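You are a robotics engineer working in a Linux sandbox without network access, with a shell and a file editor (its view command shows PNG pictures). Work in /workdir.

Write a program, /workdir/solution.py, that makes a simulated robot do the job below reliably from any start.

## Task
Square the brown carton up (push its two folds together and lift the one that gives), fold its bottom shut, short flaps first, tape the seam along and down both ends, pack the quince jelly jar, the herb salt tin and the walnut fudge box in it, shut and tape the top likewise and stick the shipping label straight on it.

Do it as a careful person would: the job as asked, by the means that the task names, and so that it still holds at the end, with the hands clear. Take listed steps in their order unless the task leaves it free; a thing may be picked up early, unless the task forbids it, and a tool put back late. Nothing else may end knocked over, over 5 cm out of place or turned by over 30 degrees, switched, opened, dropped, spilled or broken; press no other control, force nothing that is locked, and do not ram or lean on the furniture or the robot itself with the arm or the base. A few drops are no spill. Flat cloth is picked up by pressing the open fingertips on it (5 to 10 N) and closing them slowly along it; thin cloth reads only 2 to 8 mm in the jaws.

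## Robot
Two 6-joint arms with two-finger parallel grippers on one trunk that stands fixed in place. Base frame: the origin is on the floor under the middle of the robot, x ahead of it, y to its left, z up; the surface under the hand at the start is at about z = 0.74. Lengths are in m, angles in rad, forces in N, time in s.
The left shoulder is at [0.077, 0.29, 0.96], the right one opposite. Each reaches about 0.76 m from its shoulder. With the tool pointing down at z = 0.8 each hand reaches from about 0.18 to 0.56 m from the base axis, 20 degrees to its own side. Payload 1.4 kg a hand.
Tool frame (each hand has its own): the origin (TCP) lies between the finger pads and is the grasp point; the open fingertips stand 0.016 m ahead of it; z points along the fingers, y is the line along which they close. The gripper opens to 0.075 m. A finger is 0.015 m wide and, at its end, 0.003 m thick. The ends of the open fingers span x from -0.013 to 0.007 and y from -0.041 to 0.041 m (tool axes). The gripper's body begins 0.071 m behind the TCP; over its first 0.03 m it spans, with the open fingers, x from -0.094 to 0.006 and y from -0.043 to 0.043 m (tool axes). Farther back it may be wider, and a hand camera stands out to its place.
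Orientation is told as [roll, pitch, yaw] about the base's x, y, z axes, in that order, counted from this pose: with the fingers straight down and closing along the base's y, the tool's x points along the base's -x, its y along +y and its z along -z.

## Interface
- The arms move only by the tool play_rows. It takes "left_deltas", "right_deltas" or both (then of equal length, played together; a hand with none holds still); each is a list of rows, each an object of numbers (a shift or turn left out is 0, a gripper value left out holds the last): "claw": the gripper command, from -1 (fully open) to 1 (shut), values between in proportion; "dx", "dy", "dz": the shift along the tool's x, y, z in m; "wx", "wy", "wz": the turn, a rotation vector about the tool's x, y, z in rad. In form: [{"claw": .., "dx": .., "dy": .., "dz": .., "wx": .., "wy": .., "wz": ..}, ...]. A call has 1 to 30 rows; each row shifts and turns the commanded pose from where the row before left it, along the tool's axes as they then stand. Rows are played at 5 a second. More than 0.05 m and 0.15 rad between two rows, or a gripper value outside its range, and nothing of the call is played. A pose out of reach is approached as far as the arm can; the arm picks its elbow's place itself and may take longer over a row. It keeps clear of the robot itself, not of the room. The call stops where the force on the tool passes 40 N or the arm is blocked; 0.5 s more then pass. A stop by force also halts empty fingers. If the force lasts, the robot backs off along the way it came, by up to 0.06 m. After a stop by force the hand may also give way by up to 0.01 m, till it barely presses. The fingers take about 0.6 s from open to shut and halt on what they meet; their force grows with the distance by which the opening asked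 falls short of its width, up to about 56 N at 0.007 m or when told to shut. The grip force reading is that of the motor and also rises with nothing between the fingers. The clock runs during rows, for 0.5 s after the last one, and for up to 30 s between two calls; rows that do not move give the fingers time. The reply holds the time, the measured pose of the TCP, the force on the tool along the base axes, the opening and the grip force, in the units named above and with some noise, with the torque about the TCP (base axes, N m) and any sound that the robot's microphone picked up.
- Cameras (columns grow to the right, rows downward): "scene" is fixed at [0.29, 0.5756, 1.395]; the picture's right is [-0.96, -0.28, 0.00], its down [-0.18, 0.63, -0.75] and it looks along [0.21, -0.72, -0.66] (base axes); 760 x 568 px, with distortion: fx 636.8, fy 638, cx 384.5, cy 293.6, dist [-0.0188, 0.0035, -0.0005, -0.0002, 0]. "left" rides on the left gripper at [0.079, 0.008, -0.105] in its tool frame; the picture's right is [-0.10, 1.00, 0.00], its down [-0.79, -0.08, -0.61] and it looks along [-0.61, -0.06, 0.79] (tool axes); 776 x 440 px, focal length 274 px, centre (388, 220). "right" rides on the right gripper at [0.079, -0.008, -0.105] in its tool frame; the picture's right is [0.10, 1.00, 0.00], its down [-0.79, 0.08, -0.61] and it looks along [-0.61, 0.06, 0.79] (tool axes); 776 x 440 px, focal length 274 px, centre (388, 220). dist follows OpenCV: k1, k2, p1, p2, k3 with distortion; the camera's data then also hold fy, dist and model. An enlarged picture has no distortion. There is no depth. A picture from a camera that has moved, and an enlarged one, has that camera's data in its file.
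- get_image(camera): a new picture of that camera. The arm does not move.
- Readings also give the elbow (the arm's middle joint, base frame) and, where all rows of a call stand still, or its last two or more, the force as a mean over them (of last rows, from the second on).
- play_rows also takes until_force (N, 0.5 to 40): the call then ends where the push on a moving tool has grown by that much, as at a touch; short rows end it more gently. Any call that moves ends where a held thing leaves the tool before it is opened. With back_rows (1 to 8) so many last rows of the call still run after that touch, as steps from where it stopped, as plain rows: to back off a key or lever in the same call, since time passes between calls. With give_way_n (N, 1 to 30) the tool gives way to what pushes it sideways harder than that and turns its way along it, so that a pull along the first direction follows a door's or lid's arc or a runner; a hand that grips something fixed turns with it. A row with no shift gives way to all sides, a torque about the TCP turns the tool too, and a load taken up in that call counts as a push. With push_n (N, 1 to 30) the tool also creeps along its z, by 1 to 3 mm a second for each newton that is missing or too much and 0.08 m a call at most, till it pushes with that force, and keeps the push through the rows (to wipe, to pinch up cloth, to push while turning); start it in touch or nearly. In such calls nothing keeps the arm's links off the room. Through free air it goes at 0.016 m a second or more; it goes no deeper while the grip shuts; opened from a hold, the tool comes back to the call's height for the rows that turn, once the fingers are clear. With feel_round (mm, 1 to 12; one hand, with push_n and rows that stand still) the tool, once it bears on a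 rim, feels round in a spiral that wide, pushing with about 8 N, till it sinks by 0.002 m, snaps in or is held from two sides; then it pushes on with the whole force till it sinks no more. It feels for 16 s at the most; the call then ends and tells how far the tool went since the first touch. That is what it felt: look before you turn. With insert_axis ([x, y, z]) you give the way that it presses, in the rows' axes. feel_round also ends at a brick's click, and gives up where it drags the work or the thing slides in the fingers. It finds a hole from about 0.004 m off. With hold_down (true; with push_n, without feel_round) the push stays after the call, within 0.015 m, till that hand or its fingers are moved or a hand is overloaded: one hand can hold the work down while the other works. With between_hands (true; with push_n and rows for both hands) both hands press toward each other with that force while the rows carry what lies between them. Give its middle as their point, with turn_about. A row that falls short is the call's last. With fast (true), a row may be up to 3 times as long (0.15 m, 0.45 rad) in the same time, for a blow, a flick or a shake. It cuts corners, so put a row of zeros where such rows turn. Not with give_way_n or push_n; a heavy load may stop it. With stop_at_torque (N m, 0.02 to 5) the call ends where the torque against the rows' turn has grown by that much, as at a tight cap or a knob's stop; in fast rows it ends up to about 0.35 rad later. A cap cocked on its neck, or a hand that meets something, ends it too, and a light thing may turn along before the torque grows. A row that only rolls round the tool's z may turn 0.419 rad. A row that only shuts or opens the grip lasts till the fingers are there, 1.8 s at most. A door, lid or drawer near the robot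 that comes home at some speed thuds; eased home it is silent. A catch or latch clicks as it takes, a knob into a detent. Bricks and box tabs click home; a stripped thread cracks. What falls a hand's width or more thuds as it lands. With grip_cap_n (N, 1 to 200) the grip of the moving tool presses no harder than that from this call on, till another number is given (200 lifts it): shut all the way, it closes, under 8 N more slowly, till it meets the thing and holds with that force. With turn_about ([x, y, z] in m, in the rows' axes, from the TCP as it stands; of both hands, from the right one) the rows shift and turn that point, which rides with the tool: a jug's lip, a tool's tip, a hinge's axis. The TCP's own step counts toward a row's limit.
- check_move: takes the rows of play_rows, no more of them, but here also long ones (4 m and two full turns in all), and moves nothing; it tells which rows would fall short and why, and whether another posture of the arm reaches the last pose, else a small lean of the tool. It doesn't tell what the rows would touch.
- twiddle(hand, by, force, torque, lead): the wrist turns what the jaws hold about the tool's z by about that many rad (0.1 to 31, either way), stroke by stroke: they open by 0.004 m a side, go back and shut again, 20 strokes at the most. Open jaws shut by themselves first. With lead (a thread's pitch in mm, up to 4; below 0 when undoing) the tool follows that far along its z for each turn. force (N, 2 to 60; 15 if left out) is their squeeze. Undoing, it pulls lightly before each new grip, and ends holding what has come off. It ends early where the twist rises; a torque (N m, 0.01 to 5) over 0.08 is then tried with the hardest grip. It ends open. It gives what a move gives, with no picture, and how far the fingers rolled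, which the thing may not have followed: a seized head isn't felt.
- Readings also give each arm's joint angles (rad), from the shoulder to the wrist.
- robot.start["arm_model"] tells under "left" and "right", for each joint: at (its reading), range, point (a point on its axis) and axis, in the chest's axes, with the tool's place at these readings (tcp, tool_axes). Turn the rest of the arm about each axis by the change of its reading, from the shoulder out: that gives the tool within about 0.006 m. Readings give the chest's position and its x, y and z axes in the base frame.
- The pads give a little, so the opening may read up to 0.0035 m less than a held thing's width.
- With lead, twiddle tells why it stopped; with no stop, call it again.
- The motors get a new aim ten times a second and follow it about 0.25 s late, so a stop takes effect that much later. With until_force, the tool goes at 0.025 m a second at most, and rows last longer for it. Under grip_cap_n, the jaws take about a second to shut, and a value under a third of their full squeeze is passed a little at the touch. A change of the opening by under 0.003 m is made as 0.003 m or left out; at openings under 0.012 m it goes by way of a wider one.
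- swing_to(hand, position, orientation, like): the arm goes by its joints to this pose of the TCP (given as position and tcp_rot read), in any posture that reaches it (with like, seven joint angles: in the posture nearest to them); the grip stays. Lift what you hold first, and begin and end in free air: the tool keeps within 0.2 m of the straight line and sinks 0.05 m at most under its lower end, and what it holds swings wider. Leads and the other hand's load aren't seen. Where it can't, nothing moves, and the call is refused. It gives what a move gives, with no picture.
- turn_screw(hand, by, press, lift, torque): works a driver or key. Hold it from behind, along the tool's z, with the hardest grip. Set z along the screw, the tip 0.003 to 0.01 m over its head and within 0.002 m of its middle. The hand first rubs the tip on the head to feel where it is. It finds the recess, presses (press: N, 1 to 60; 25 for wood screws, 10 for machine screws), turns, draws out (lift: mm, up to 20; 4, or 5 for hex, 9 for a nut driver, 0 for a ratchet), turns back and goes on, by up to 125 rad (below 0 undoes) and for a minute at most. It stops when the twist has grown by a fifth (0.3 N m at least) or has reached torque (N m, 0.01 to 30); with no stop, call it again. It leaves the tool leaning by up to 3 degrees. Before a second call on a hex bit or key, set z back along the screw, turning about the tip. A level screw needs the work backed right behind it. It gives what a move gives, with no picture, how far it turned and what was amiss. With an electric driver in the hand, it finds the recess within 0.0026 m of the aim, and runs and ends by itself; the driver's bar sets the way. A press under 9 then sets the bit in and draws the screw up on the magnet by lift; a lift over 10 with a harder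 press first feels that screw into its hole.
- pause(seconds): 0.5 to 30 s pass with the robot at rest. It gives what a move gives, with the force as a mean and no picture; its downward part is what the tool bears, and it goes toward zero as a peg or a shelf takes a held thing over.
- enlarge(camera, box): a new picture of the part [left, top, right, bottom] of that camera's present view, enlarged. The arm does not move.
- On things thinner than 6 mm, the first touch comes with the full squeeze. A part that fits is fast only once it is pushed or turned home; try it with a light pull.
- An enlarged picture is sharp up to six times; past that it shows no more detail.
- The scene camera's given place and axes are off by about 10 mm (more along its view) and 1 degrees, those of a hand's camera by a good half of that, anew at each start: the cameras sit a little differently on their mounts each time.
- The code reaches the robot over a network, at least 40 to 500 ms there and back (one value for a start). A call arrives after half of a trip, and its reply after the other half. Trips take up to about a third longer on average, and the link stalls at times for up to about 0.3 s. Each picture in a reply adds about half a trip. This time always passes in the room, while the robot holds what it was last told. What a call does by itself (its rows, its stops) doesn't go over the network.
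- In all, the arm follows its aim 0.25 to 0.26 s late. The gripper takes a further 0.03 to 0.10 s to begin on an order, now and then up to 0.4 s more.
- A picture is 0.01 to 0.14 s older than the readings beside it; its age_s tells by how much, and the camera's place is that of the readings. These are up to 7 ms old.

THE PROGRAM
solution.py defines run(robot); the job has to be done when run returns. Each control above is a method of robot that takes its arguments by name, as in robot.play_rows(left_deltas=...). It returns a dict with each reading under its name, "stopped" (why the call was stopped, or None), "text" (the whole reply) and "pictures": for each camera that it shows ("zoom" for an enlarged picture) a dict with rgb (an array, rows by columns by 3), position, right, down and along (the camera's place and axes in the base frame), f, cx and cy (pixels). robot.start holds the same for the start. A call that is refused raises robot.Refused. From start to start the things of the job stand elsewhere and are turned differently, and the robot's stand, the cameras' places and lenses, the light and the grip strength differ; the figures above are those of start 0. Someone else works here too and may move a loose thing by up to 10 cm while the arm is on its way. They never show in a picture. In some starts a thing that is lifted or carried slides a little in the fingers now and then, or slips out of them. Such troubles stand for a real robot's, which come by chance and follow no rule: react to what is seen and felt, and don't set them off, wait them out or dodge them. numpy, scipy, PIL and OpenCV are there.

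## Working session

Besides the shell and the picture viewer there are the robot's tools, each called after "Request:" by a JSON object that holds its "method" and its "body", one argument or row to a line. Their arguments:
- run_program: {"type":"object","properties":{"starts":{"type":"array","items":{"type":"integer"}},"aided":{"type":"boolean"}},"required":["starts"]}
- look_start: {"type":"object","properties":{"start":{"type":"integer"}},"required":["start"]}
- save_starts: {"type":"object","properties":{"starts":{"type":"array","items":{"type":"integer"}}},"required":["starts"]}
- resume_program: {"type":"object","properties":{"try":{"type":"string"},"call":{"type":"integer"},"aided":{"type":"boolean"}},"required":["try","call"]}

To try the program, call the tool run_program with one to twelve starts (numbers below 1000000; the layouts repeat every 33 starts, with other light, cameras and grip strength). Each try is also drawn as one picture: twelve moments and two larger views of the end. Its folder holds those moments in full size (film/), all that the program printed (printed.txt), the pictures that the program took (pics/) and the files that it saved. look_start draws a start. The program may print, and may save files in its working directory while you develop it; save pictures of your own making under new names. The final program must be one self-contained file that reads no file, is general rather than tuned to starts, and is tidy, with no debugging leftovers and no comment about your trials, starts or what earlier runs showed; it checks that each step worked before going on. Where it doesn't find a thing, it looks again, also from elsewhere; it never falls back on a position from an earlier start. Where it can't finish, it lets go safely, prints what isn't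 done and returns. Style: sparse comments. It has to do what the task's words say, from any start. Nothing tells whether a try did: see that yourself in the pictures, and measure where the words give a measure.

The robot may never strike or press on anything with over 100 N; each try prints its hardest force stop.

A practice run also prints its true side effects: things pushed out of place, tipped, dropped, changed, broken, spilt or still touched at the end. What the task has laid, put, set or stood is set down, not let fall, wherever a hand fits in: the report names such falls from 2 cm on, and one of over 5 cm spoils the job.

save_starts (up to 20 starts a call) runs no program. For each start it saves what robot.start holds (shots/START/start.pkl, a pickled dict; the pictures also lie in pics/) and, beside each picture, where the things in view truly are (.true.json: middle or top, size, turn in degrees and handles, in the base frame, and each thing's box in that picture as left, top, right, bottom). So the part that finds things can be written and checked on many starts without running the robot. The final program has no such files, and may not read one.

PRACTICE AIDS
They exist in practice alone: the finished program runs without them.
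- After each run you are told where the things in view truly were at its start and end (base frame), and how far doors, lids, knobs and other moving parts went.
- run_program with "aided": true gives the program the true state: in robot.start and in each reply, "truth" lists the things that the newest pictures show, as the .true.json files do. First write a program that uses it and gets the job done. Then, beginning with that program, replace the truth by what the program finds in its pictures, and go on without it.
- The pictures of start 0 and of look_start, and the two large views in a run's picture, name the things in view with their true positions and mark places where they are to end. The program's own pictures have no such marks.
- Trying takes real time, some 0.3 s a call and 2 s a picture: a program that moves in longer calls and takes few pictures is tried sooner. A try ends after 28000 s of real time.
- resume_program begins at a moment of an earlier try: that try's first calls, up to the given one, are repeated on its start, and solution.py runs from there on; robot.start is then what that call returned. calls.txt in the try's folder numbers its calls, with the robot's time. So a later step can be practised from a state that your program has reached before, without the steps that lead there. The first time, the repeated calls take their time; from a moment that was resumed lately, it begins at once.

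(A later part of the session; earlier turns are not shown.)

```bash
cd /workdir; cat src/a_geom.py src/b_arm.py src/c_rig.py
```

```text
"""Squares up a carton, tapes its bottom, packs it, tapes its top and labels it."""
from contextlib import suppress

import cv2
import numpy as np
from scipy.ndimage import map_coordinates
from scipy.spatial.transform import Rotation

HANDS = ('left', 'right')
SIDE = {'left': -1.0, 'right': 1.0}
TABLE = 0.74
EX, EY, EZ = np.eye(3)
rad = np.radians


class Failed(Exception):
    """A step could not be done."""


def need(ok, what):
    if not ok:
        raise Failed(what)


# ---------------------------------------------------------------- geometry

def spin(axis, angle):
    c, s = np.cos(angle), np.sin(angle)
    R = np.zeros(np.shape(angle) + (3, 3))
    i, j = (axis + 1) % 3, (axis + 2) % 3
    R[..., axis, axis] = 1
    R[..., i, i] = R[..., j, j] = c
    R[..., i, j], R[..., j, i] = -s, s
    return R


def rx(angle):
    return spin(0, angle)


def ry(angle):
    return spin(1, angle)


def rz(angle):
    return spin(2, angle)


def rotv(v):
    return Rotation.from_rotvec(v).as_matrix()


def logr(R):
    return Rotation.from_matrix(R).as_rotvec()


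def unit(v):
    v = np.asarray(v, float)
    return v / np.maximum(np.linalg.norm(v, axis=-1, keepdims=True), 1e-12)


def wrap(angle, period=2 * np.pi):
    return (angle + period / 2) % period - period / 2


def pose(R, p=(0, 0, 0)):
    T = np.zeros(np.broadcast_shapes(np.shape(R)[:-2], np.shape(p)[:-1]) + (4, 4))
    T[..., :3, :3], T[..., :3, 3], T[..., 3, 3] = R, p, 1
    return T


def shift(p):
    return pose(np.eye(3), p)


def planar(x, y, yaw, z=TABLE):
    return pose(rz(yaw), [x, y, z])


def inv(T):
    R = np.swapaxes(T[..., :3, :3], -1, -2)
    return pose(R, -(R @ T[..., :3, 3:])[..., 0])


def apply(T, P):
    P = np.asarray(P, float)
    if P.ndim == 1:
        return T[..., :3, :3] @ P + T[..., :3, 3]
    return P @ np.swapaxes(T[..., :3, :3], -1, -2) + T[..., None, :3, 3]


def axes(z, x):
    """Rotation with the given z axis and its x axis as near to x as can be."""
    z = unit(z)
    x = unit(x - z * np.dot(x, z))
    return np.c_[x, np.cross(z, x), z]


def between(A, B, t):
    return pose(A[:3, :3] @ rotv(logr(A[:3, :3].T @ B[:3, :3]) * t), A[:3, 3] + (B[:3, 3] - A[:3, 3]) * t)


def gap(A, B):
    return np.linalg.norm(A[:3, 3] - B[:3, 3]), np.linalg.norm(logr(A[:3, :3].T @ B[:3, :3]))


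def nudge(T, v):
    return T @ pose(rotv(v[3:]), v[:3])


def heading(v):
    return np.arctan2(v[1], v[0])


def grid(*values):
    """All combinations of the values, as one array for each."""
    return [v.ravel() for v in np.meshgrid(*values, indexing='ij')]


def raised(T, by):
    return shift(EZ * by) @ T


def box(T, lo, hi):
    lo, hi = np.array(lo, float), np.array(hi, float)
    return inv(T @ shift((lo + hi) / 2)), np.abs(hi - lo) / 2, 0.0


def cylinder(T, radius, z0, z1):
    return inv(T @ shift(EZ * (z0 + z1) / 2)), EZ * abs(z1 - z0) / 2, radius


def rod(a, b, radius):
    d = np.subtract(b, a)
    return cylinder(pose(axes(d, [.3, .5, .7]), a), radius, -radius / 2, np.linalg.norm(d) + radius / 2)


def grown(solids, by):
    return {name: (frame, half + by, radius) for name, (frame, half, radius) in solids.items()}


def distance(solid, P):
    frame, half, radius = solid
    d = np.maximum(np.abs(P @ frame[:3, :3].T + frame[:3, 3]) - half, 0)
    flat = np.maximum(np.sqrt(d[..., 0] ** 2 + d[..., 1] ** 2) - radius, 0)
    return np.sqrt(flat ** 2 + d[..., 2] ** 2)


def shell(lo, hi, step):
    grid = [np.linspace(a, b, max(2, round((b - a) / step) + 1)) for a, b in zip(lo, hi)]
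    P = np.stack(np.meshgrid(*grid, indexing='ij'), -1).reshape(-1, 3)
    return P[(np.isclose(P, lo) | np.isclose(P, hi)).any(1)]


def rings(centre, radius, heights, count=12):
    a = np.linspace(0, 2 * np.pi, count, endpoint=False)
    return np.vstack([np.c_[centre[0] + radius * np.cos(a), centre[1] + radius * np.sin(a), np.full(count, z)]
                      for z in heights])
# ---------------------------------------------------------------- the arms

LOW = np.array([-2.583, -1.536, 0.035, -1.536, 0.035, -2.059])
HIGH = np.array([3.019, 2.059, 3.054, 1.536, 3.107, 2.059])
STIFFNESS = np.array([80, 80, 80, 10, 10, 10.0])
UPPER, FORE, BEND, WRIST = 0.264, 0.2523, 0.2402, 0.0737
FLANGE = np.array([0.0442, 0.0, 0.1665])
DOWN = np.diag([-1.0, 1.0, -1.0])
TIP = np.array([0.003, 0.0, 0.016])
OPEN = 0.075


def base_of(hand):
    return np.array([0.06, -0.3 * SIDE[hand], 0.96])


def chain(hand, q):
    """Tool pose, points along the arm from the shoulder to the wrist's motor, and the elbow's two sides."""
    s = SIDE[hand]
    q = np.moveaxis(q, -1, 0)
    H = rz(s * q[0])
    shoulder = base_of(hand) + H[..., 0] * 0.02
    elbow = shoulder + (H @ ry(q[1]))[..., 2] * UPPER
    wrist = elbow + (H @ ry(q[1] + q[2] - BEND))[..., 2] * FORE
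    F = H @ ry(q[1] + q[2] + q[3])
    end = wrist + F[..., 2] * WRIST
    R = F @ rx(s * (q[4] - np.pi / 2)) @ rz(s * q[5])
    forearm = elbow - (H @ ry(q[1] + q[2]))[..., 0] * FORE * np.sin(BEND)
    joints = (shoulder, elbow, forearm, wrist, end, end - F[..., 0] * 0.058)
    return pose(R, end + R @ FLANGE), joints, (elbow - H[..., 1] * 0.028, elbow + H[..., 1] * 0.028)


def fk(hand, q):
    return chain(hand, q)[0]


def ik(hand, T):
    """Joint angles, and how far they stay from their limits."""
    s, R = SIDE[hand], T[..., :3, :3]
    d = T[..., :3, 3] - R @ FLANGE - base_of(hand)
    swing = np.arctan2(d[..., 1], d[..., 0])
    Q = rz(-swing) @ R
    yaw = np.arcsin(np.clip(-Q[..., 1, 2], -1, 1))
    pitch = wrap(np.arctan2(Q[..., 0, 2], Q[..., 2, 2]) - 2.3) + 2.3
    M = rx(-yaw) @ ry(-pitch) @ Q
    r = np.hypot(d[..., 0], d[..., 1]) - 0.02 - WRIST * np.sin(pitch)
    z = d[..., 2] - WRIST * np.cos(pitch)
    span = np.hypot(r, z)
    bend = np.arccos(np.clip((span ** 2 - UPPER ** 2 - FORE ** 2) / (2 * UPPER * FORE), -1, 1))
    lean = np.arctan2(r, z) - np.arctan2(FORE * np.sin(bend), UPPER + FORE * np.cos(bend))
    q = np.stack([s * swing, lean, bend + BEND, pitch - lean - bend - BEND, s * yaw + np.pi / 2,
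                  s * np.arctan2(M[..., 1, 0], M[..., 0, 0])], -1)
    return q, np.minimum(np.minimum(q - LOW, HIGH - q).min(-1), (UPPER + FORE - span) * 10)


def within_reach(hand, T, margin=0.12):
    """The pose, with the tool tipped away from the shoulder as far as the wrist needs it."""
    across = unit(np.cross(T[:3, 3] - base_of(hand), EZ))
    tipped = pose(rotv(rad(np.arange(0, 60, 2.0))[:, None] * across) @ T[:3, :3], T[:3, 3])
    return tipped[np.argmax(np.minimum(ik(hand, tipped)[1], margin))]


def levers(hand, q, point):
    """How a point of the tool moves with each joint."""
    P = apply(fk(hand, q[..., None, :] + np.r_[np.zeros((1, 6)), np.eye(6)] * 1e-6), point)
    return (P[..., 1:, :] - P[..., :1, :]) / 1e-6


def leaning(hand, q, push, point=TIP):
    """The angles that have to be asked of the soft joints for a push at q."""
    return q + levers(hand, q, point) @ push / STIFFNESS


# Sections of a finger: z, least x and thickness.
SECTIONS = np.array([[.016, -.002, .003], [0, -.018, .005], [-.02, -.038, .012], [-.037, -.057, .02],
                     [-.052, -.093, .025], [-.066, -.093, .025]])


def finger_points():
    points = []
    for z in (.016, .008, 0, -.008, -.016, -.025, -.034, -.043, -.052, -.064):
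        x, thick = (np.interp(-z, -SECTIONS[:, 0], SECTIONS[:, k]) for k in (1, 2))
        points += [[u, y, z] for u in np.linspace(x, .007, 2 + int((.007 - x) / .016)) for y in (0, thick)]
    return np.array(points)


FINGER = finger_points()
PALM = np.vstack([shell([-.095, -.042, -.086], [.007, .042, -.062], .018),
                  rings([-.044, 0], .029, np.arange(-.1, -.2, -.02), 10),
                  shell([.077, -.019, -.132], [.099, .019, -.11], .02),
                  [[x, 0, -.122] for x in np.arange(-.01, .08, .015)]])
FIXTURES = {'table': box(np.eye(4), [.2, -1, .6], [1.2, 1, TABLE]),
            'slab': box(np.eye(4), [-.3, -.39, .8], [.163, .39, .896]),
            **{hand + ' base': cylinder(shift(base_of(hand)), .065, -.07, .05) for hand in HANDS}}

TRUNK = {name: solid for name, solid in FIXTURES.items() if name != 'table'}
REST = {hand: fk(hand, np.array([0, -.1, 1.7, 1.1, 1.57, 0])) for hand in HANDS}


def hand_points(width):
    finger = FINGER + EY * width / 2
    return np.vstack([finger, finger * [1, -1, 1], PALM])


def arm_solids(hand, T, width, cuts=(.016, 0, -.02, -.052)):
    _, joints, elbow = chain(hand, ik(hand, T)[0])
    solids = [*(rod(a, b, .042) for a, b in [*zip(joints, joints[1:]), elbow]),
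              box(T, [-.095, -.042, -.086], [.007, .042, cuts[-1]]), box(T, [-.015, -.019, -.132], [.099, .019, -.11]),
              cylinder(T @ shift([-.044, 0, 0]), .03, -.2, -.08)]
    for z0, z1 in zip(cuts, cuts[1:]):
        x, thick = (np.interp(-max(z1, z0 - 0.017), -SECTIONS[:, 0], SECTIONS[:, k]) for k in (1, 2))
        solids += [box(T, [x, s * width / 2, z0], [.007, s * (width / 2 + thick), z1]) for s in (-1, 1)]
    return {f'{hand} arm {k}': solid for k, solid in enumerate(solids)}


def clearance(hand, q, points, solids, grace=0.0, most=0.03):
    """Least distance of the arm and of the tool's points from the solids, for each row of q."""
    T, joints, elbow = chain(hand, q)
    spans = (np.linspace(.55, 1, 4), [1], np.linspace(.16, 1, 6), [.5, 1], [1])
    links = np.stack([*elbow, *(a + (b - a) * t for a, b, span in zip(joints, joints[1:], spans) for t in span)], 1)
    P = apply(T, points)
    middle = points.mean(0)
    radius = np.linalg.norm(points - middle, axis=1).max()
    middle = apply(T, middle)
    least = np.full(len(q), most)
    for name, solid in solids.items():
        if name != hand + ' base':
            least = np.minimum(least, distance(solid, links).min(1) - .042)
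        near = np.flatnonzero(distance(solid, middle) < radius + least)
        if len(near):
            least[near] = np.minimum(least[near], (distance(solid, P[near]) + grace).min(1))
    return least


def orientations(count=6000):
    """Rotations spread evenly (a super-Fibonacci spiral)."""
    k = np.arange(count) + 0.5
    r, s = np.sqrt(k / count), np.sqrt(1 - k / count)
    a, b = 2 * np.pi * k / np.sqrt(2), 2 * np.pi * k / 1.533751168755204
    return Rotation.from_quat(np.c_[r * np.sin(a), r * np.cos(a), s * np.sin(b), s * np.cos(b)]).as_matrix()


ORIENTATIONS = orientations()
WOBBLES = rotv(np.random.default_rng(0).normal(size=(60, 3)))


def best_of(hand, options, stages, points, grace=0.0, cost=0.0, room=0.02):
    """Rates ways to hold the tool. stages: (frame, solids[, push]); the tool stands at frame @ option in each."""
    q, margin = ik(hand, np.array([stage[0] for stage in stages])[:, None] @ options)
    for k, stage in enumerate(stages):
        if len(stage) > 2:
            q[k] = leaning(hand, q[k], stage[2])
            margin[k] = np.minimum(margin[k], ik(hand, fk(hand, q[k]))[1] + 0.15)
    reach = np.minimum(margin.min(0) / 0.3, 1)
    reach[np.abs(np.diff(q, axis=0)).max((0, 2), initial=0) > 2.5] = -1
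    cost = np.broadcast_to(cost, reach.shape)
    order = np.argsort(cost - reach)
    best = (-np.inf, 0, -9.0)
    for part in np.array_split(order, 1 + len(order) // 24):
        merit = reach[part].copy()
        for k, (_, solids, *_) in enumerate(stages):
            alive = np.flatnonzero((merit - cost[part] > best[0]) & (merit > 0))
            if len(alive):
                free = clearance(hand, q[k, part[alive]], points, solids, grace, room)
                merit[alive] = np.minimum(merit[alive], free / room)
        k = np.argmax(merit - cost[part])
        if merit[k] - cost[part[k]] > best[0]:
            best = (merit[k] - cost[part[k]], part[k], merit[k])
    return best[1], best[2]


def select(hand, what, options, stages, points, cost=0.0, room=0.012):
    k, merit = best_of(hand, options, stages, points, 0.0, cost, room)
    need(merit > 0.1, f'the {hand} hand finds no way to {what}')
    return k


def choose(hand, stages, cost, point=TIP, width=0.0, options=ORIENTATIONS):
    """Best way to touch the origins of the stages' frames with a point of the tool, and its merit (1 at best)."""
    points = hand_points(width)
    grace = np.maximum(0, 0.02 - 0.4 * np.linalg.norm(points - point, axis=1))
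    for spread in (0.1, 0.04, None):
        costs = cost(options)
        options, costs = options[costs < 1], costs[costs < 1]
        holds = pose(options, -options @ point)
        k, merit = best_of(hand, holds, stages, points, grace, costs)
        if spread:
            options = options[k] @ rotv(np.r_[np.zeros((1, 3)), logr(WOBBLES) * spread])
    return holds[k], merit


def variants(R, *turns, weight=0.3):
    """R turned about each of the given axes by up to so many degrees either way, and a cost for each."""
    options = np.reshape(R, (-1, 3, 3))
    cost = np.zeros(len(options))
    for axis, most in turns:
        angles = rad(np.linspace(-most, most, 1 + 2 * min(7, round(most / 6))))
        options = (rotv(angles[:, None] * unit(axis))[:, None] @ options).reshape(-1, 3, 3)
        cost = np.hypot(weight * angles[:, None] * (45 / most) ** 0.5, cost).ravel()
    return options, cost


def route(hand, start, goal, points, solids, room=0.022):
    """Joint angles that lead from start to goal clear of the solids, or None."""
    ends = np.array([start, goal])
    tight = np.minimum(room, clearance(hand, ends, points, solids) - 0.002)

    def free(a, b):
        q = a + (b - a) * np.linspace(0, 1, 2 + int(np.abs((b - a) * [2, 2, 2, 1, 1, .5]).max() / .05))[1:, None]
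        away = np.abs(q[:, None] - ends).max(-1)
        wanted = np.minimum(room, (tight + 0.04 * np.maximum(away - 0.1, 0)).min(1))
        return (clearance(hand, q, points, solids) >= wanted).all() and fk(hand, q)[:, 0, 3].min() > 0.17

    if free(start, goal):
        return [start, goal]
    random = np.random.default_rng(1)
    trees = [[start], [goal]]
    parents = [[None], [None]]

    def grow(side, target, steps):
        k = int(np.argmin(np.linalg.norm(np.array(trees[side]) - target, axis=1)))
        for _ in range(steps):
            d = target - trees[side][k]
            step = trees[side][k] + d * min(1, 0.3 / max(np.linalg.norm(d), 1e-9))
            if not free(trees[side][k], step):
                break
            trees[side].append(step)
            parents[side].append(k)
            k = len(trees[side]) - 1
            if np.allclose(step, target):
                return k, True
        return k, False

    for turn in range(1500):
        side = turn % 2
        middle = start + (goal - start) * random.random() + [0, -.2, -.1, 0, 0, 0]
        target = np.clip(middle + random.normal(size=6) * min(.7, .25 + turn / 300), LOW + .12, HIGH - .12)
        target[2] = max(target[2], BEND + 0.35)
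        k = grow(side, target, 2)[0]
        j, met = grow(1 - side, trees[side][k], 20)
        if met:
            halves = []
            for tree, parent, i in zip(trees, parents, (j, k) if side else (k, j)):
                halves.append([])
                while i is not None:
                    halves[-1].append(tree[i])
                    i = parent[i]
            path = halves[0][::-1] + halves[1][1:]
            for _ in range(2):
                short, i = [start], 0
                while i < len(path) - 1:
                    i = next((j for j in range(len(path) - 1, i + 1, -1) if free(path[i], path[j])), i + 1)
                    short.append(path[i])
                path = [a + (b - a) * t for a, b in zip(short, short[1:]) for t in (0, .3, .7)] + [goal]
            return short
    return None
# ---------------------------------------------------------------- moving

FRICTION = np.array([.005, .019, .016, .012, .011, .009])
PLAY = np.array([.003, .0025, .0015, .0015, .002, .002])
FLEX, HAND_WEIGHT, HAND_CENTRE = 0.1, 12.0, np.array([-.035, 0, -.1])


def timed(poses, step, turn):
    """Poses along a path, one a row, with a gentle start and end."""
    ends = np.r_[0, np.cumsum([max(d / step, a / turn, 1e-6) for d, a in map(gap, poses, poses[1:])])]
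    for n in range(1, 999):
        k = np.arange(n)
        speed = np.minimum(1, np.minimum((k + 1) / 2, (n - k) ** 1.5 / 8))
        if speed.sum() >= ends[-1] or (n >= 3 and ends[-1] < 0.3):
            break
    places = np.interp(np.cumsum(speed) / speed.sum() * ends[-1], ends, np.arange(len(ends)))
    pieces = np.minimum(places.astype(int), len(poses) - 2)
    return [between(poses[i], poses[i + 1], t - i) for i, t in zip(pieces, places)]


class Arm:
    """One arm: turns wanted true poses and pushes into rows, allowing for offsets, friction and give."""

    def __init__(self, hand, reading):
        self.hand, self.point = hand, TIP
        self.offsets, self.trunk, self.mount = np.zeros(6), np.eye(4), np.eye(4)
        self.lag = np.zeros(6)
        self.note(reading)
        self.carry()
        self.jaws = self.width
        self.lens = inv(self.read) @ camera_pose(reading['pictures'][hand])
        self.sync()

    def note(self, reading):
        roll, pitch, yaw = reading[self.hand + '_tcp_rot']
        self.read = pose(rz(yaw) @ ry(pitch) @ rx(roll) @ DOWN, reading[self.hand + '_position'])
        self.width = reading[self.hand + '_width']

    def sync(self):
        self.trim, self.push = np.zeros(6), np.zeros(3)
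        self.command, self.aim = self.read, self.now()

    def carry(self, points=(), weight=0.0, centre=TIP, held=None):
        """Notes a load: its shape and weight, and in held its name and the tool's pose on it."""
        self.load, self.weight, self.centre, self.held = np.reshape(points, (-1, 3)), weight, centre, held
        self.held_width = self.width

    def lost_load(self):
        return self.held is not None and self.width < self.held_width - 0.012

    def points(self):
        return np.vstack([hand_points(self.jaws), self.load])

    def give(self, q, push):
        """How far the motors yield to the push and the load."""
        return leaning(self.hand, q, push, self.point) + leaning(self.hand, q, EZ * self.weight, self.centre) - 2 * q

    def slack(self, q, push):
        """How far the motors stand from the links."""
        own = leaning(self.hand, q, EZ * HAND_WEIGHT, HAND_CENTRE) - q
        return FLEX * (self.give(q, push) + own) + self.lag * PLAY - self.offsets

    def joints(self):
        q = ik(self.hand, self.read)[0]
        return q - self.slack(q, self.push)

    def now(self):
        return self.trunk @ fk(self.hand, self.joints())

    def angles(self, T):
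        return ik(self.hand, inv(self.trunk) @ T)[0]

    def asked(self, T, push):
        """The angles to ask for, so that the tool stands at T and pushes so."""
        q = self.angles(T)
        return q + self.give(q, push) + self.slack(q, push)

    def row(self, T):
        step = self.angles(T) - self.angles(self.aim)
        self.aim = T
        self.lag = np.clip(self.lag + step / 0.002, -1, 1)
        self.trim = self.trim * np.exp(-np.abs(step) / 0.05)
        D = inv(self.command) @ fk(self.hand, self.asked(T, self.push) + self.lag * FRICTION + self.trim)
        v = np.r_[D[:3, 3], logr(D[:3, :3])]
        v /= max(1, np.linalg.norm(v[:3]) / 0.0499, np.linalg.norm(v[3:]) / 0.1499)
        self.command = nudge(self.command, v)
        return dict(zip(('dx', 'dy', 'dz', 'wx', 'wy', 'wz'), map(float, v)))


class Rig:
    """Both arms, and the solids that they have to keep clear of."""

    def __init__(self, robot):
        self.robot = robot
        self.arms = {hand: Arm(hand, robot.start) for hand in HANDS}
        self.things, self.snaps = {}, 0
        self.scene, self.scene_fix = robot.start['pictures']['scene'], np.eye(4)

    def __getitem__(self, hand):
        return self.arms[hand]

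    def call(self, name, **arguments):
        reply = getattr(self.robot, name)(**arguments)
        if 'left_position' in reply:
            for arm in self.arms.values():
                arm.note(reply)
        self.snaps += reply['text'].count('snap')
        return reply

    def solids(self, hand=None, without=(), **more):
        """All known solids; with a hand, those of the other arm too."""
        solids = dict(FIXTURES)
        for thing, parts in {**self.things, **more}.items():
            if thing not in without:
                solids.update({f'{thing} {name}': part for name, part in parts.items()})
        if hand:
            other = self[other_of(hand)]
            solids.update(arm_solids(other.hand, other.aim, other.jaws))
            if len(other.load):
                solids['load'] = box(other.aim, other.load.min(0), other.load.max(0))
        return solids

    def view(self, camera, around=None, margin=0.002):
        """A new picture. That of the scene is enlarged to the part that holds the given points."""
        if camera == 'scene':
            size = np.array(self.scene['rgb'].shape[1::-1])
            middle, half = size / 2, size / 2
            if around is not None:
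                Y = apply(inv(self.scene_fix @ camera_pose(self.scene)), around)
                pixels = Y[:, :2] / Y[:, 2:] * self.scene['f'] + [self.scene['cx'], self.scene['cy']]
                half = half * np.clip((np.ptp(pixels, axis=0) / size).max(), 0.25, 1)
                middle = np.clip((pixels.min(0) + pixels.max(0)) / 2, half, size - half)
            corners = [int(v) for v in np.r_[middle - half, middle + half]]
            data = self.call('enlarge', camera=camera, box=corners)['pictures']['zoom']
            T = self.scene_fix @ camera_pose(data)
        else:
            data, arm = self.call('get_image', camera=camera)['pictures'][camera], self[camera]
            arm.read = camera_pose(data) @ inv(arm.lens)
            T = arm.now() @ arm.mount @ arm.lens
        return View(camera, data, T, self.blockers(T[:3, 3], margin))

    def blockers(self, eye, margin=0.002):
        """The solids of the robot that may stand in a camera's way."""
        solids = []
        for hand, arm in self.arms.items():
            solids += grown(arm_solids(hand, arm.now(), arm.width, np.linspace(.016, -.06, 12)), margin).values()
            if len(arm.load):
                solids.append(box(arm.now(), arm.load.min(0), arm.load.max(0)))
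        return [solid for solid in solids if distance(solid, eye) > 0.012]

    def play(self, paths, jaws=None, pushes=None, late=False, **options):
        """Follows a pose a row with each hand, while its push goes over to the one given."""
        count = max(map(len, paths.values()))
        pushes = {hand: push if np.ndim(push) == 2 else np.linspace(self[hand].push, push, count + 1)[1:]
                  for hand, push in (pushes or {}).items()}
        for hand, path in paths.items():
            need(ik(hand, np.array(path))[1].min() > -0.02, f'the {hand} hand cannot reach')
        jaws = {hand: np.atleast_1d(widths) for hand, widths in (jaws or {}).items()}
        for hand, widths in jaws.items():
            self[hand].jaws = widths[-1]
        for first in range(0, count, 30):
            rows = {hand + '_deltas': [] for hand in paths}
            for i in range(first, min(count, first + 30)):
                for hand, path in paths.items():
                    arm = self[hand]
                    if hand in pushes:
                        arm.push = pushes[hand][i]
                    row = arm.row(path[min(i, len(path) - 1)])
                    if hand in jaws and (not late or i >= len(path) - 4):
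                        row['claw'] = float(np.clip(1 - 2 * jaws[hand][min(i, len(jaws[hand]) - 1)] / OPEN, -1, 1))
                    rows[hand + '_deltas'].append(row)
            reply = self.call('play_rows', **rows, **options)
            if reply['stopped'] or any('out of reach' in key for key in reply):
                for hand in HANDS if reply['stopped'] else paths:
                    self[hand].sync()
                need(not reply['stopped'], f"the arm was stopped ({reply['stopped']})")
                need(max(gap(self[hand].aim, path[-1])[0] for hand, path in paths.items()) < 0.02, 'a hand fell short')
                return
            need(not any(arm.lost_load() for arm in self.arms.values()), 'a thing slipped out of the fingers')

    def move(self, step=0.035, turn=0.11, jaws=None, pushes=None, **goals):
        """Straight moves through the given pose or poses of each hand."""
        paths = {hand: timed([self[hand].aim, *np.reshape(goal, (-1, 4, 4))], step, turn)
                 for hand, goal in goals.items()}
        self.play(paths, jaws, pushes)

    def together(self, goals, step=0.015, turn=0.09, jaws=None, pushes=None):
        """Like move, with the fingertips of both hands passing their poses at the same times."""
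        ways = {hand: [T @ shift(TIP) for T in (self[hand].aim, *np.reshape(goal, (-1, 4, 4)))]
                for hand, goal in goals.items()}
        lengths = np.max([[max(d / step, a / turn) for d, a in map(gap, way, way[1:])] for way in ways.values()], 0)
        ends = np.r_[0, np.cumsum(lengths + 1e-6)]
        clock = [T[0, 3] for T in timed([np.eye(4), shift(EX * ends[-1])], 1, 1)]
        places = np.minimum(np.interp(clock, ends, np.arange(len(ends))), len(lengths) - 1e-9)
        self.play({hand: [between(way[int(t)], way[int(t) + 1], t % 1) @ shift(-TIP) for t in places]
                   for hand, way in ways.items()}, jaws, pushes)

    def press(self, rows=4, **pushes):
        self.play({hand: [self[hand].aim] * rows for hand in pushes}, pushes=pushes)

    def grip(self, hand, width, rows=1, **options):
        self.play({hand: [self[hand].aim] * rows}, {hand: width}, **options)

    def path_to(self, hand, goal, jaws, solids):
        arm = self[hand]
        q, margin = ik(hand, goal)
        need(margin > 0, f'the {hand} hand cannot reach')
        points = np.vstack([arm.points(), hand_points(jaws)[:2 * len(FINGER)]])
        corners = route(hand, ik(hand, arm.aim)[0], q, points, solids)
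        need(corners, f'no free way for the {hand} hand')
        steps = [a + (b - a) * t for a, b in zip(corners, corners[1:]) for t in np.arange(12) / 12]
        return timed(list(fk(hand, np.array(steps + [q]))), 0.042, 0.13)

    def travel(self, jaws=None, without=(), **goals):
        """Takes the hands to their goals round all that is known, together where that is safe."""
        jaws = jaws or {}
        if len(goals) == 2:
            paths = {hand: self.path_to(hand, goal, jaws.get(hand, self[hand].jaws), self.solids(None, without))
                     for hand, goal in goals.items()}
            if self.apart(paths):
                self.play(paths, jaws, {hand: np.zeros(3) for hand in goals}, late=True)
                return
        for hand, goal in goals.items():
            path = self.path_to(hand, goal, jaws.get(hand, self[hand].jaws), self.solids(hand, without))
            self.play({hand: path}, {hand: jaws[hand]} if hand in jaws else None, {hand: np.zeros(3)}, late=True)

    def apart(self, paths):
        for i in range(max(map(len, paths.values()))):
            left, right = (paths[hand][min(i, len(paths[hand]) - 1)] for hand in HANDS)
            solids = arm_solids('left', left, OPEN)
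            if clearance('right', ik('right', right)[0][None], self['right'].points(), solids)[0] < 0.025:
                return False
        return True

    def settle(self, *hands, tries=2, within=0.002):
        """Takes out what friction has left of the way to the aim."""
        for _ in range(tries):
            off = [h for h in hands if (np.array(gap(self[h].now(), self[h].aim)) > [within, 0.015]).any()]
            for arm in map(self.arms.get, off):
                miss = arm.angles(arm.aim) - arm.joints()
                large = np.abs(miss) > 0.002
                arm.trim = np.where(large, np.where(np.sign(miss) * arm.lag > 0.9, arm.trim + miss, 0), arm.trim)
                arm.lag = np.where(large, np.sign(miss), arm.lag)
            if off:
                self.play({hand: [self[hand].aim] * 2 for hand in off})


def other_of(hand):
    return 'left' if hand == 'right' else 'right'
```

```bash
cd /workdir; cat src/d_things.py src/h_carton.py
```

```text
# ---------------------------------------------------------------- the things

LONG, SHORT, CARD, FLAP = 0.21, 0.145, 0.0035, 0.0735
CREASE = {'front': 0.053, 'right': 0.049, 'back': 0.053, 'left': 0.049}
ENDS = {'bottom': -1, 'top': 1}
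LID = 0.053 + CARD / 2
FRONT, BACK = ('front', 'bottom'), ('back', 'bottom')
SHORTS = (('right', 'bottom'), ('left', 'bottom'))


class Carton:
    """Frame: middle of the front wall's outside; x to the right wall, y to the top, z to the back wall."""

    def __init__(self, frame, angle, flaps=None):
        self.frame, self.angle, self.flaps = frame, angle, dict(flaps or {})

    def but(self, frame=None, angle=None, flaps=None):
        return Carton(self.frame if frame is None else frame, self.angle if angle is None else angle,
                      {**self.flaps, **(flaps or {})})

    def wall(self, name):
        """Frame on the inside of a wall, at the fold where it begins (x along it, z inward), and its length."""
        turn, x, up, length = {'front': (0, -1, 0, LONG), 'right': (self.angle, 1, 0, SHORT),
                               'back': (np.pi, 1, 1, LONG), 'left': (np.pi + self.angle, -1, 1, SHORT)}[name]
        fold = np.array([x * LONG / 2, 0, CARD]) + up * SHORT * ry(-self.angle)[:, 0]
        return self.frame @ pose(ry(-turn), fold), length

    def flap(self, name, end, angle=None):
        """Frame in the middle of a flap's crease: y toward its free edge, z to its inner side."""
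        W, length = self.wall(name)
        angle = self.flaps.get((name, end), 0) if angle is None else angle
        return W @ pose(rz(np.pi * (end == 'bottom')) @ rx(angle), [length / 2, ENDS[end] * CREASE[name], -CARD / 2])

    def panels(self):
        """Name, frame and two opposite corners of each piece of card."""
        for name, half in CREASE.items():
            W, length = self.wall(name)
            yield name, W, [0, -half, -CARD], [length, half, 0]
            for end in ENDS:
                yield (name, end), self.flap(name, end), [CARD - length / 2, 0, -CARD / 2], \
                    [length / 2 - CARD, FLAP, CARD / 2]

    def solids(self, without=()):
        return {name: box(T, lo, hi) for name, T, lo, hi in self.panels() if name not in without}

    def points(self):
        return np.vstack([apply(T, shell(lo, [*hi[:2], lo[2]], 0.035)) for _, T, lo, hi in self.panels()])

    def resting(self):
        return self.but(raised(self.frame, TABLE - self.points()[:, 2].min()))

    def upright(self):
        """Whether it stands on a shut end."""
        return self.flaps.get(('front', 'top')) == np.pi / 2

    def middle(self):
        return apply(self.frame, EZ * CARD + SHORT / 2 * ry(-self.angle)[:, 0])

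    def lid(self):
        """Frame on the shut 'bottom': x along the seam to the right wall, y to the back wall, z outward."""
        return pose(self.frame[:3, :3] @ rx(np.pi / 2), self.middle() - self.frame[:3, 1] * LID)

    def folded(self, front, back, short=None):
        """The same carton with its 'bottom' flaps folded by so many degrees."""
        shorts = {} if short is None else dict.fromkeys(SHORTS, rad(short))
        return self.but(flaps={FRONT: rad(front), BACK: rad(back), **shorts})


def standing(x, y, yaw, angle=np.pi / 2, upright=False):
    """The carton on end. Its upper end is called 'bottom'; the lower one is shut once it is turned for packing."""
    c = Carton(pose(rz(yaw) @ rx(-np.pi / 2)), angle, {(name, 'top'): upright * np.pi / 2 for name in CREASE})
    return c.but(shift([x, y, TABLE + (LID if upright else CREASE['front'] + FLAP)] - c.middle()) @ c.frame)


GOODS = {'box': (.11, .05, .036), 'jar': (.054, .054, .075), 'tin': (.052, .052, .06)}
ROLLER = np.array([.1415, -.0505, .029])
LABEL, LABEL_HEIGHT = np.array([0.1, 0.064]), 0.075


def solids_of(name, T):
    """The solids of a loose thing that stands at T; those of the label are its stand's."""
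    if name == 'gun':
        return {'roll': cylinder(T @ shift([.037, .0075, 0]), .0545, 0, .058),
                'roller': cylinder(T @ shift(ROLLER * [1, 1, 0]), .012, 0, .056),
                'blade': box(T, [.09, -.045, 0], [.135, -.022, .056]),
                'handle': box(T, [-.1535, -.028, .014], [-.03, -.006, .044])}
    if name == 'label':
        return {'post': box(T, [-.004, -.024, 0], [.07, .024, .074]),
                'plate': box(T, [-.022, -.021, .068], [.065, .021, .074]),
                'foot': box(T, [-.0225, -.045, 0], [.0825, .045, .017])}
    x, y, z = GOODS[name]
    return {'': box(T, [-x / 2, -y / 2, 0], [x / 2, y / 2, z]) if name == 'box' else cylinder(T, x / 2, 0, z)}


def points_of(name):
    if name == 'gun':
        return np.vstack([rings([.037, .0075], .0545, (0, .029, .058), 16), rings(ROLLER, .012, (0, .029, .056), 8),
                          shell([-.1535, -.028, .014], [-.03, -.006, .044], .025)])
    x, y, z = GOODS[name]
    return shell([-x / 2, -y / 2, 0], [x / 2, y / 2, z], .02) if name == 'box' else rings([0, 0], x / 2, (0, z / 2, z))
# ---------------------------------------------------------------- squaring up and moving the carton

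SPOT = {False: (0.445, -0.185, rad(135)), True: (0.467, -0.19, rad(135))}
TURNED = (0.425, -0.18, rad(112))
PAD = np.array([.003, -OPEN / 2, .011])
EDGE = EY * (CREASE['front'] + FLAP)
SPLAY = rad(-18)
MOVABLE = ('carton', 'gun', *GOODS)


def beyond_tips(width):
    points = hand_points(width)
    return points[points[:, 2] < -0.01]


def touch_options(point, R, *turns):
    options, cost = variants(R, *turns)
    return pose(options, -options @ point), cost


def on_fold(angle, out=0.0, up=0.0):
    """Where a pad lies on the right wall, next to the fold that gives, in the carton's frame."""
    lean = rad(np.interp(angle, [50, 100], [40, 22]))
    W = Carton(np.eye(4), rad(angle)).wall('right')[0]
    point = apply(W, [np.interp(angle, [15, 50], [.1415, .1285]), -.072, -CARD]) + [out, 0, up]
    return pose(axes([-np.sin(lean), 0, -np.cos(lean)], -EY), point)


def on_strip(y, z):
    return shift([.022, y, z])


def plan_opening(rig, C):
    """How the left hand pins the lower flap and the right one lifts the fold, and the merit of that."""
    solids = rig.solids(without=MOVABLE)
    pins, cost = touch_options(TIP, axes([.4, .62, -1], -EX), (EX, 7), ([0, .85, .53], 30), (EZ, 12))
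    stages = [(C @ on_strip(*p), solids) for p in ((-.117, .004), (-.145, .03))]
    stages.append((stages[0][0], TRUNK, C[:3, :3] @ [0, 2, -8]))
    k, merit = best_of('left', pins, stages, beyond_tips(0), 0, cost, 0.012)
    if merit < 0.1:
        return None, None, merit
    solids.update(arm_solids('left', stages[0][0] @ pins[k], 0))
    pads, cost = touch_options(PAD, np.eye(3), (EY, 55), (EZ, 14), (EX, 7))
    stages = [(C @ on_fold(*p), solids) for p in ((2, .01, .035), (2, .014), (18,), (50,), (48, .02, .04), (103,))]
    j, other = best_of('right', pads, stages, beyond_tips(OPEN), 0, cost, 0.012)
    return pins[k], pads[j], min(merit, other)


def plan_slide(rig, C, D):
    """The two hands' poses against the flat carton's folds, in its frame, and their merit."""
    holds, merit = {}, 1
    for hand, x, ways in (('left', -.111, [axes([.35, 0, -1], -EX)]),
                          ('right', .256, [axes(-EZ, EX), axes([.5, 0, -1], -EY)])):
        options, cost = touch_options(TIP, ways, (EY, 15), (EX, 45), (EZ, 20))
        stages = [(T @ shift([x + SIDE[hand] * .008, 0, up]), rig.solids(without=MOVABLE, flat=Carton(T, FLAT).solids()))
                  for T, up in ((C, .04), (C, 0), (D, 0))]
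        k, own = best_of(hand, options, stages, beyond_tips(0), 0, cost, 0.015)
        holds[hand], merit = shift([x, 0, .002]) @ options[k], min(merit, own)
    return holds, merit


def flat_goal(rig):
    """The nearest place for the flat carton at which it can be opened and stood up."""
    C = rig.carton.frame
    x, y, turn = grid(np.arange(-2, 5) * .025, np.arange(-4, 2) * .03, rad([-20, -10, 0, 10, 20]))
    costs = np.hypot(np.hypot(x, y), turn * 0.25) * 3
    rim = shell([-.11, -.127, .005], [.255, .127, .005], .03)
    best = (0.1, None)
    for k in np.argsort(costs):
        D = shift([x[k], y[k], 0]) @ C @ shift(EX * .07) @ pose(rz(turn[k])) @ shift(-EX * .07)
        worth = 0.6 if costs[k] else 1
        if best[0] >= min(worth - costs[k], 0.35):
            break
        if costs[k] and (rig.on_table(apply(D, [[.022, -.14, 0], [.26, -.072, 0]])).min() < 0.005 or
                         rig.room(apply(D, rim), MOVABLE).min() < 0.02):
            continue
        merit = plan_opening(rig, D)[2]
        if merit > best[0]:
            merit = min(merit, plan_standing(rig, Carton(D, rad(45)))[0], plan_slide(rig, C, D)[1] if costs[k] else 1)
        best = max(best, (min(merit, worth) - costs[k], D), key=lambda pair: pair[0])
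    need(best[1] is not None, 'the flat carton lies out of reach')
    return best[1]


def slide_flat(rig, D):
    C = rig.carton.frame
    holds, merit = plan_slide(rig, C, D)
    need(merit > 0.1, 'the flat carton cannot be slid')

    def both(T, out=0.0, up=0.0):
        return {hand: T @ shift([SIDE[hand] * out, 0, up]) @ holds[hand] for hand in HANDS}

    def squeeze(T, force, down):
        return {hand: T[:3, :3] @ [-SIDE[hand] * force, 0, -down] for hand in HANDS}

    rig.travel(**both(C, .01, .04), jaws=dict.fromkeys(HANDS, 0))
    C = rig.confirm(0.015).frame
    rig.settle(*HANDS)
    rig.expect(Carton(D, FLAT))
    rig.move(**both(C, .01), step=.015, pushes=squeeze(C, 0, 1.5))
    rig.move(**both(C), step=.005, pushes=squeeze(C, 3.5, 1.5))
    rig.move(**both(D), step=.01, turn=.03, pushes=squeeze(D, 3.5, 1.5))
    rig.move(**both(D, .01), step=.01, pushes=squeeze(D, 0, 0))
    rig.move(**both(D, .01, .05))
    rig.review()


def pin_flap(rig, C, pin):
    """Sets the left fingertips on the strip of the lower flap that the upper one leaves bare."""
    y = -.124
    for _ in range(6):
        rig.move(left=C @ on_strip(y - .008, .02) @ pin, pushes={'left': 0 * EZ}, step=.015)
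        rig.move(left=C @ on_strip(y, .004) @ pin, step=.005)
        rig.press(left=C[:3, :3] @ [0, .7, -3])
        miss = short_of_flap(rig.view('left'), C, apply(rig['left'].now(), FINGER_ENDS.mean(0))) - 0.005
        rig.debug(f'pin {y:.4f} {miss:.4f}')
        if abs(miss) < 0.0016:
            break
        y += np.clip(miss, -.01, .01)
    need(abs(miss) < 0.0016, 'the lower flap cannot be pinned')
    rig.press(left=C[:3, :3] @ [0, 2, -8])


def open_up(rig):
    """Pins the lower flap, pushes the right fold toward the left one and lifts it till the walls give."""
    c = rig.carton
    pin, pad, merit = plan_opening(rig, c.frame)
    need(merit > 0.1, 'the flat carton lies out of reach')
    rig['right'].point = PAD
    rig.travel(left=c.frame @ on_strip(-.145, .035) @ pin, right=c.frame @ on_fold(2, .01, .035) @ pad,
               jaws={'left': 0, 'right': OPEN})
    C = rig.confirm(0.015).frame
    pin_flap(rig, C, pin)
    rig.expect(Carton(C, rad(45)), Carton(C, FLAT), Carton(C, rad(22)))
    rig.move(right=C @ on_fold(2, .016, .015) @ pad, step=.01)
    rig.settle('right')
    rig.move(right=C @ on_fold(2, .014) @ pad, step=.01, pushes={'right': -EZ})
    rig.move(right=C @ on_fold(2, .002) @ pad, step=.005, pushes={'right': C[:3, :3] @ [-3, -.4, -1]})
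    rig.debug('touch')
    rig.move(right=[C @ on_fold(t) @ pad for t in np.linspace(3, 20, 12)], step=.008, turn=.1,
             pushes={'right': C[:3, :3] @ [-4, -.4, 1]})
    rig.debug('20')
    rig.move(right=[C @ on_fold(t) @ pad for t in np.linspace(22, 103, 48)], step=.02, turn=.1,
             pushes={'right': C[:3, :3] @ [-1.5, -.4, 0]})
    rig.debug('opened')
    rig.move(right=[C @ on_fold(*p) @ pad for p in (*((t, .004) for t in np.linspace(95, 48, 7)), (48, .02, .05))],
             step=.025, pushes={'right': 0 * EZ})
    rig.debug('eased')
    rig.press(left=0 * EZ)
    rig.move(left=C @ on_strip(-.155, .04) @ pin)
    rig.debug('unpinned')
    rig['right'].point = TIP
    rig.believe(rig.outcomes[0])
    rig.travel(left=REST['left'])
    rig.review()


def slanted(slant, side):
    """The tool's axes with the jaws astride a flap, coming in over its free edge at a slant."""
    z = np.c_[np.sin(rad(slant)), -np.cos(rad(slant)), 0 * slant]
    y = side[:, None] * EZ
    return np.stack([np.cross(y, z), y, z], -1)


def pinches(slants, places, depth):
    """Ways to take a flap by its faces, in the flap's frame, with the slant and the place of each."""
    slant, place, side = grid(slants, places, (-1, 1))
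    tips = np.c_[place, 0 * place + FLAP - depth, 0 * place]
    return pose(slanted(slant, side), tips) @ shift(-TIP), slant, place


def pinched(rig, *hands):
    need(min(rig[hand].width for hand in hands) > 0.0008, 'a flap is not between the fingers')


def tilted(E, degrees):
    """The carton's frame when it is tilted about the far edge of its lowest flap, which lies at E."""
    return E @ pose(rx(-rad(degrees))) @ shift(-EDGE)


def astride(F, degrees, aside):
    """A flap's frame, tipped outward about its free edge and shifted to its outer side."""
    return F @ shift(EY * FLAP) @ pose(rx(-rad(degrees))) @ shift([0, -FLAP, -aside])


def rising(c, lift):
    """The states of the half-open carton on its way from lying to standing at the work spot."""
    goal = standing(*SPOT[False], c.angle)
    first, last = c.frame @ shift(EDGE), goal.frame @ shift(EDGE) @ pose(rx(np.pi / 2))
    way = [(0, 34, 0), (.05, 38, .6), (.25, 45, 1), (.5, 52, 1), (.75, 62, 1), (1, 72, .5), (1, 72, 0), (1, 90, 0)]
    return [c.but(tilted(raised(between(first, last, t), up * lift), tilt), flaps={BACK: SPLAY if up else SPLAY / 2})
            for t, tilt, up in way]


def before_flap(c, pitch):
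    return shift(EZ * .015 - c.frame[:3, 1] * .035) @ astride(c.flap(*BACK), pitch, .022)


def plan_standing(rig, c):
    """The merit of the right hand's best hold on the upper long flap, that hold, its pitch, and the carton's way."""
    holds, slant, place = pinches(range(-56, 57, 8), (-.06, -.03, 0, .03, .06), 0.035)
    around, best = rig.solids(without=MOVABLE), (-9, None, None, None)
    for lift, pitch in zip(*grid((.03, .06, .09), (40, 52))):
        way, extra = rising(c, lift), lift + 0.005 * pitch - 0.23
        stages = [(T, {**around, **s.solids([BACK])})
                  for T, s in ((before_flap(c, pitch), c), *((s.flap(*BACK), s) for s in way))]
        k, merit = best_of('right', holds, stages, hand_points(.02), 0, abs(place) * 2 + abs(slant) * .002, 0.012)
        merit = min(merit, rig.room(np.vstack([s.points() for s in way]), MOVABLE).min() / 0.025)
        best = max(best, (merit - extra, holds[k], pitch, way), key=lambda plan: plan[0])
        if merit > 0.7:
            break
    return best


def stand_up(rig):
    """The right hand takes the half-open carton by its upper long flap and stands it bottom up."""
    c = rig.carton
    merit, H, pitch, way = plan_standing(rig, c)
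    need(merit > 0, 'the right hand finds no way to stand the carton up')
    A = astride(c.flap(*BACK), pitch, .022) @ H
    rig.travel(right=before_flap(c, pitch) @ H, jaws={'right': OPEN})
    rig.confirm()
    rig.expect(way[-1], c)
    rig.move(right=A, step=.015)
    skews = np.linspace(pitch, 0, 7)
    widths = 0.035 * np.sin(rad(skews)) + 0.004
    path = [astride(c.but(tilted(c.frame @ shift(EDGE), .7 * (pitch - skew))).flap(*BACK, -rad(.3 * (pitch - skew))),
                    skew, (width - 0.004) / 2) @ H for skew, width in zip(skews, widths)]
    rig.play({'right': [between(A, path[0], .5), path[0], path[0], *path, path[-1], path[-1]]},
             {'right': [widths[0] + .004] * 3 + [*widths[1:-1], 0]})
    pinched(rig, 'right')
    poses = [s.flap(*BACK) @ H for s in way]
    for part in (poses[1:6], poses[6:]):
        rig.move(right=part, step=.022)
    rig.debug('stood')
    rig.grip('right', 0.05, 3)
    rig.move(right=raised(poses[-1], 0.012) @ shift(-EZ * 0.06))
    rig.review()


def square_up(rig, most=152):
    """Both hands take a long flap and push the two sharp folds together, past square, so that it stays square."""
    c, flaps = rig.carton, {'right': BACK, 'left': FRONT}
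    holds, slant, place = pinches(range(-48, 49, 8), (-.06, -.03, 0, .03, .06), 0.035)

    def sheared(angle, up=0.006):
        s = standing(*SPOT[False], rad(angle))
        return s.but(raised(s.frame, up), flaps=dict.fromkeys(flaps.values(), SPLAY))

    states = [c.but(raised(c.frame, 0.006), flaps=dict.fromkeys(flaps.values(), SPLAY)), sheared(95), sheared(most)]
    H = {}
    for hand, flap in flaps.items():
        stages = [(s.flap(*flap) @ shift(EY * out), {**rig.solids(carton=s.solids([flap])),
                                                     **(arm_solids('right', s.flap(*BACK) @ H['right'], .02) if H else {})})
                  for s, out in ((states[0], .04), *((s, 0) for s in states))]
        H[hand] = holds[select(hand, 'square the carton', holds, stages, hand_points(.02),
                               abs(place) * 2 + abs(slant) * .002)]

    def both(states):
        return {hand: [s.flap(*flap) @ H[hand] for s in states] for hand, flap in flaps.items()}

    A = {hand: astride(c.flap(*flap), np.degrees(c.flaps.get(flap, 0) - SPLAY), 0) @ H[hand] for hand, flap in flaps.items()}
    rig.travel(**{hand: T @ shift(-EZ * .055) for hand, T in A.items()}, jaws=dict.fromkeys(HANDS, .06))
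    rig.confirm(0.012)
    rig.expect(standing(*SPOT[False], rad(88)).folded(-6, -6))
    rig.move(**A, step=.02)
    rig.together(both([states[0].but(c.frame)]), jaws=dict.fromkeys(HANDS, 0))
    rig.press(2, left=0 * EZ)
    pinched(rig, *HANDS)
    rig.together(both([states[0], *map(sheared, np.linspace(np.degrees(c.angle) + 10, most, 11))]), .02)
    rig.debug('sheared')
    rig.together(both([*map(sheared, np.linspace(most, 88, 6)), sheared(88, 0)]), .02)
    rig.play({hand: [rig[hand].aim] * 3 for hand in HANDS}, dict.fromkeys(HANDS, .05))
    rig.move(**{hand: raised(rig[hand].aim, .012) @ shift(-EZ * .075) for hand in HANDS})
    rig.review()


def turn_over(rig):
    """Two fingertips lift the carton by its ends and roll it toward its heavy, shut side."""
    c, lid = rig.carton, rig.carton.lid()
    first = lid[2, 2] > 0.5
    pivot = apply(lid, [0, 0, -.075])
    start, end = planar(*pivot[:2], heading(lid[:3, 0]), pivot[2]), planar(*TURNED, .818)
    top = .888 if first else .856
    way = [(0, pivot[2], 0, 0), (.15, (pivot[2] + top) / 2 + .005, 10, 10), (.5, top, 36, 36), (1, top - .015, 65, 65),
           (1, end[2, 3], 65, 90)]
    frames = [between(start, end, t) for t, *_ in way]
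    frames = [raised(P, z - P[2, 3]) for P, (_, z, *_) in zip(frames, way)]
    H = {}
    for hand in HANDS:
        inward = EX * SIDE[hand]
        F = shift(-inward * (LONG / 2 + CARD))
        stages = [(start @ shift(-inward * .02) @ F, rig.solids())]
        for P, (*_, turn, roll) in zip(frames, way):
            T = P @ pose(rx(rad(turn))) @ F
            body = c.but(P @ pose(rx(rad(roll))) @ inv(start) @ c.frame).solids()
            stages += [(T, rig.solids(carton=body)), (T, TRUNK, P[:3, :3] @ inward * 7)]
        hold, merit = choose(hand, stages, lambda R: 0.3 * np.abs(np.arccos(R[..., 2] @ inward) - rad(55)))
        need(merit > 0.1, f'the {hand} hand finds no way to turn the carton over')
        H[hand] = F @ hold

    def both(P, turn, out=0.0):
        return {hand: P @ pose(rx(rad(turn)), -EX * SIDE[hand] * out) @ H[hand] for hand in HANDS}

    def squeeze(P, force, up=0.0):
        return {hand: P[:3, 0] * SIDE[hand] * force + EZ * up for hand in HANDS}

    rig.travel(**both(start, 0, .02), jaws=dict.fromkeys(HANDS, 0))
    rig.confirm()
    on_side, shut = (c.but(end @ pose(rx(rad(roll))) @ inv(start) @ c.frame) for roll in (90 * first, 0))
    rig.expect(standing(*TURNED, upright=True), on_side.resting(), shut.resting())
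    rig.move(**both(start, 0, .004), step=.01)
    rig.settle(*HANDS)
    rig.move(**both(start, 0), step=.005, pushes=squeeze(start, 7))
    for P, (*_, turn, roll) in zip(frames[1:], way[1:]):
        rig.together(both(P, turn), .015, .09, pushes=squeeze(P, 7, .6 * (roll < 90)))
        rig.debug(f'turn {roll}')
    rig.press(**squeeze(end, 0))
    rig.move(**both(end, 65, .03), step=.012)
    rig.things['carton'] = {**rig.outcomes[0].solids(), 'side': box(end, [-.11, -.11, -.1], [.11, .11, .075])}
    rig.travel(**REST)
    rig.review()


def at_spot(c):
    x, y, yaw = SPOT[c.upright()]
    off = c.middle()[:2] - [x, y]
    return off[0] > -0.012 and np.hypot(*off) < 0.025 and abs(wrap(heading(c.frame[:3, 0]) - yaw)) < rad(6)


def shift_carton(rig):
    """The right hand slides the open carton to the work spot by an upright flap."""
    c = rig.carton
    goal = c.but(standing(*SPOT[c.upright()], c.angle, c.upright()).frame)
    holds, slant, place = pinches(range(-48, 49, 8), (-.04, -.02, 0, .02, .04), .03)
    rig.travel(left=REST['left'])
    stages = [(raised(s.flap(*BACK), up), rig.solids('right', carton=s.solids([BACK])))
              for s in (c, goal) for up in (0, .04)]
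    H = holds[select('right', 'slide the carton', holds, stages, hand_points(.04), abs(slant) * .003 + abs(place) * 3)]
    A, B = c.flap(*BACK) @ H, goal.flap(*BACK) @ H
    rig.travel(right=raised(A, 0.045), jaws={'right': 0.05})
    rig.confirm(0.012)
    rig.expect(goal)
    rig.move(right=A, step=0.02)
    rig.settle('right')
    rig.grip('right', [.03, .015, .005, 0], 5)
    pinched(rig, 'right')
    rig.move(right=[raised(between(A, B, t), 0.003) for t in (.2, .8)] + [B], step=0.015, turn=0.07)
    rig.settle('right')
    rig.grip('right', 0.04, 4)
    rig.move(right=raised(B, 0.045))
    rig.review()
```

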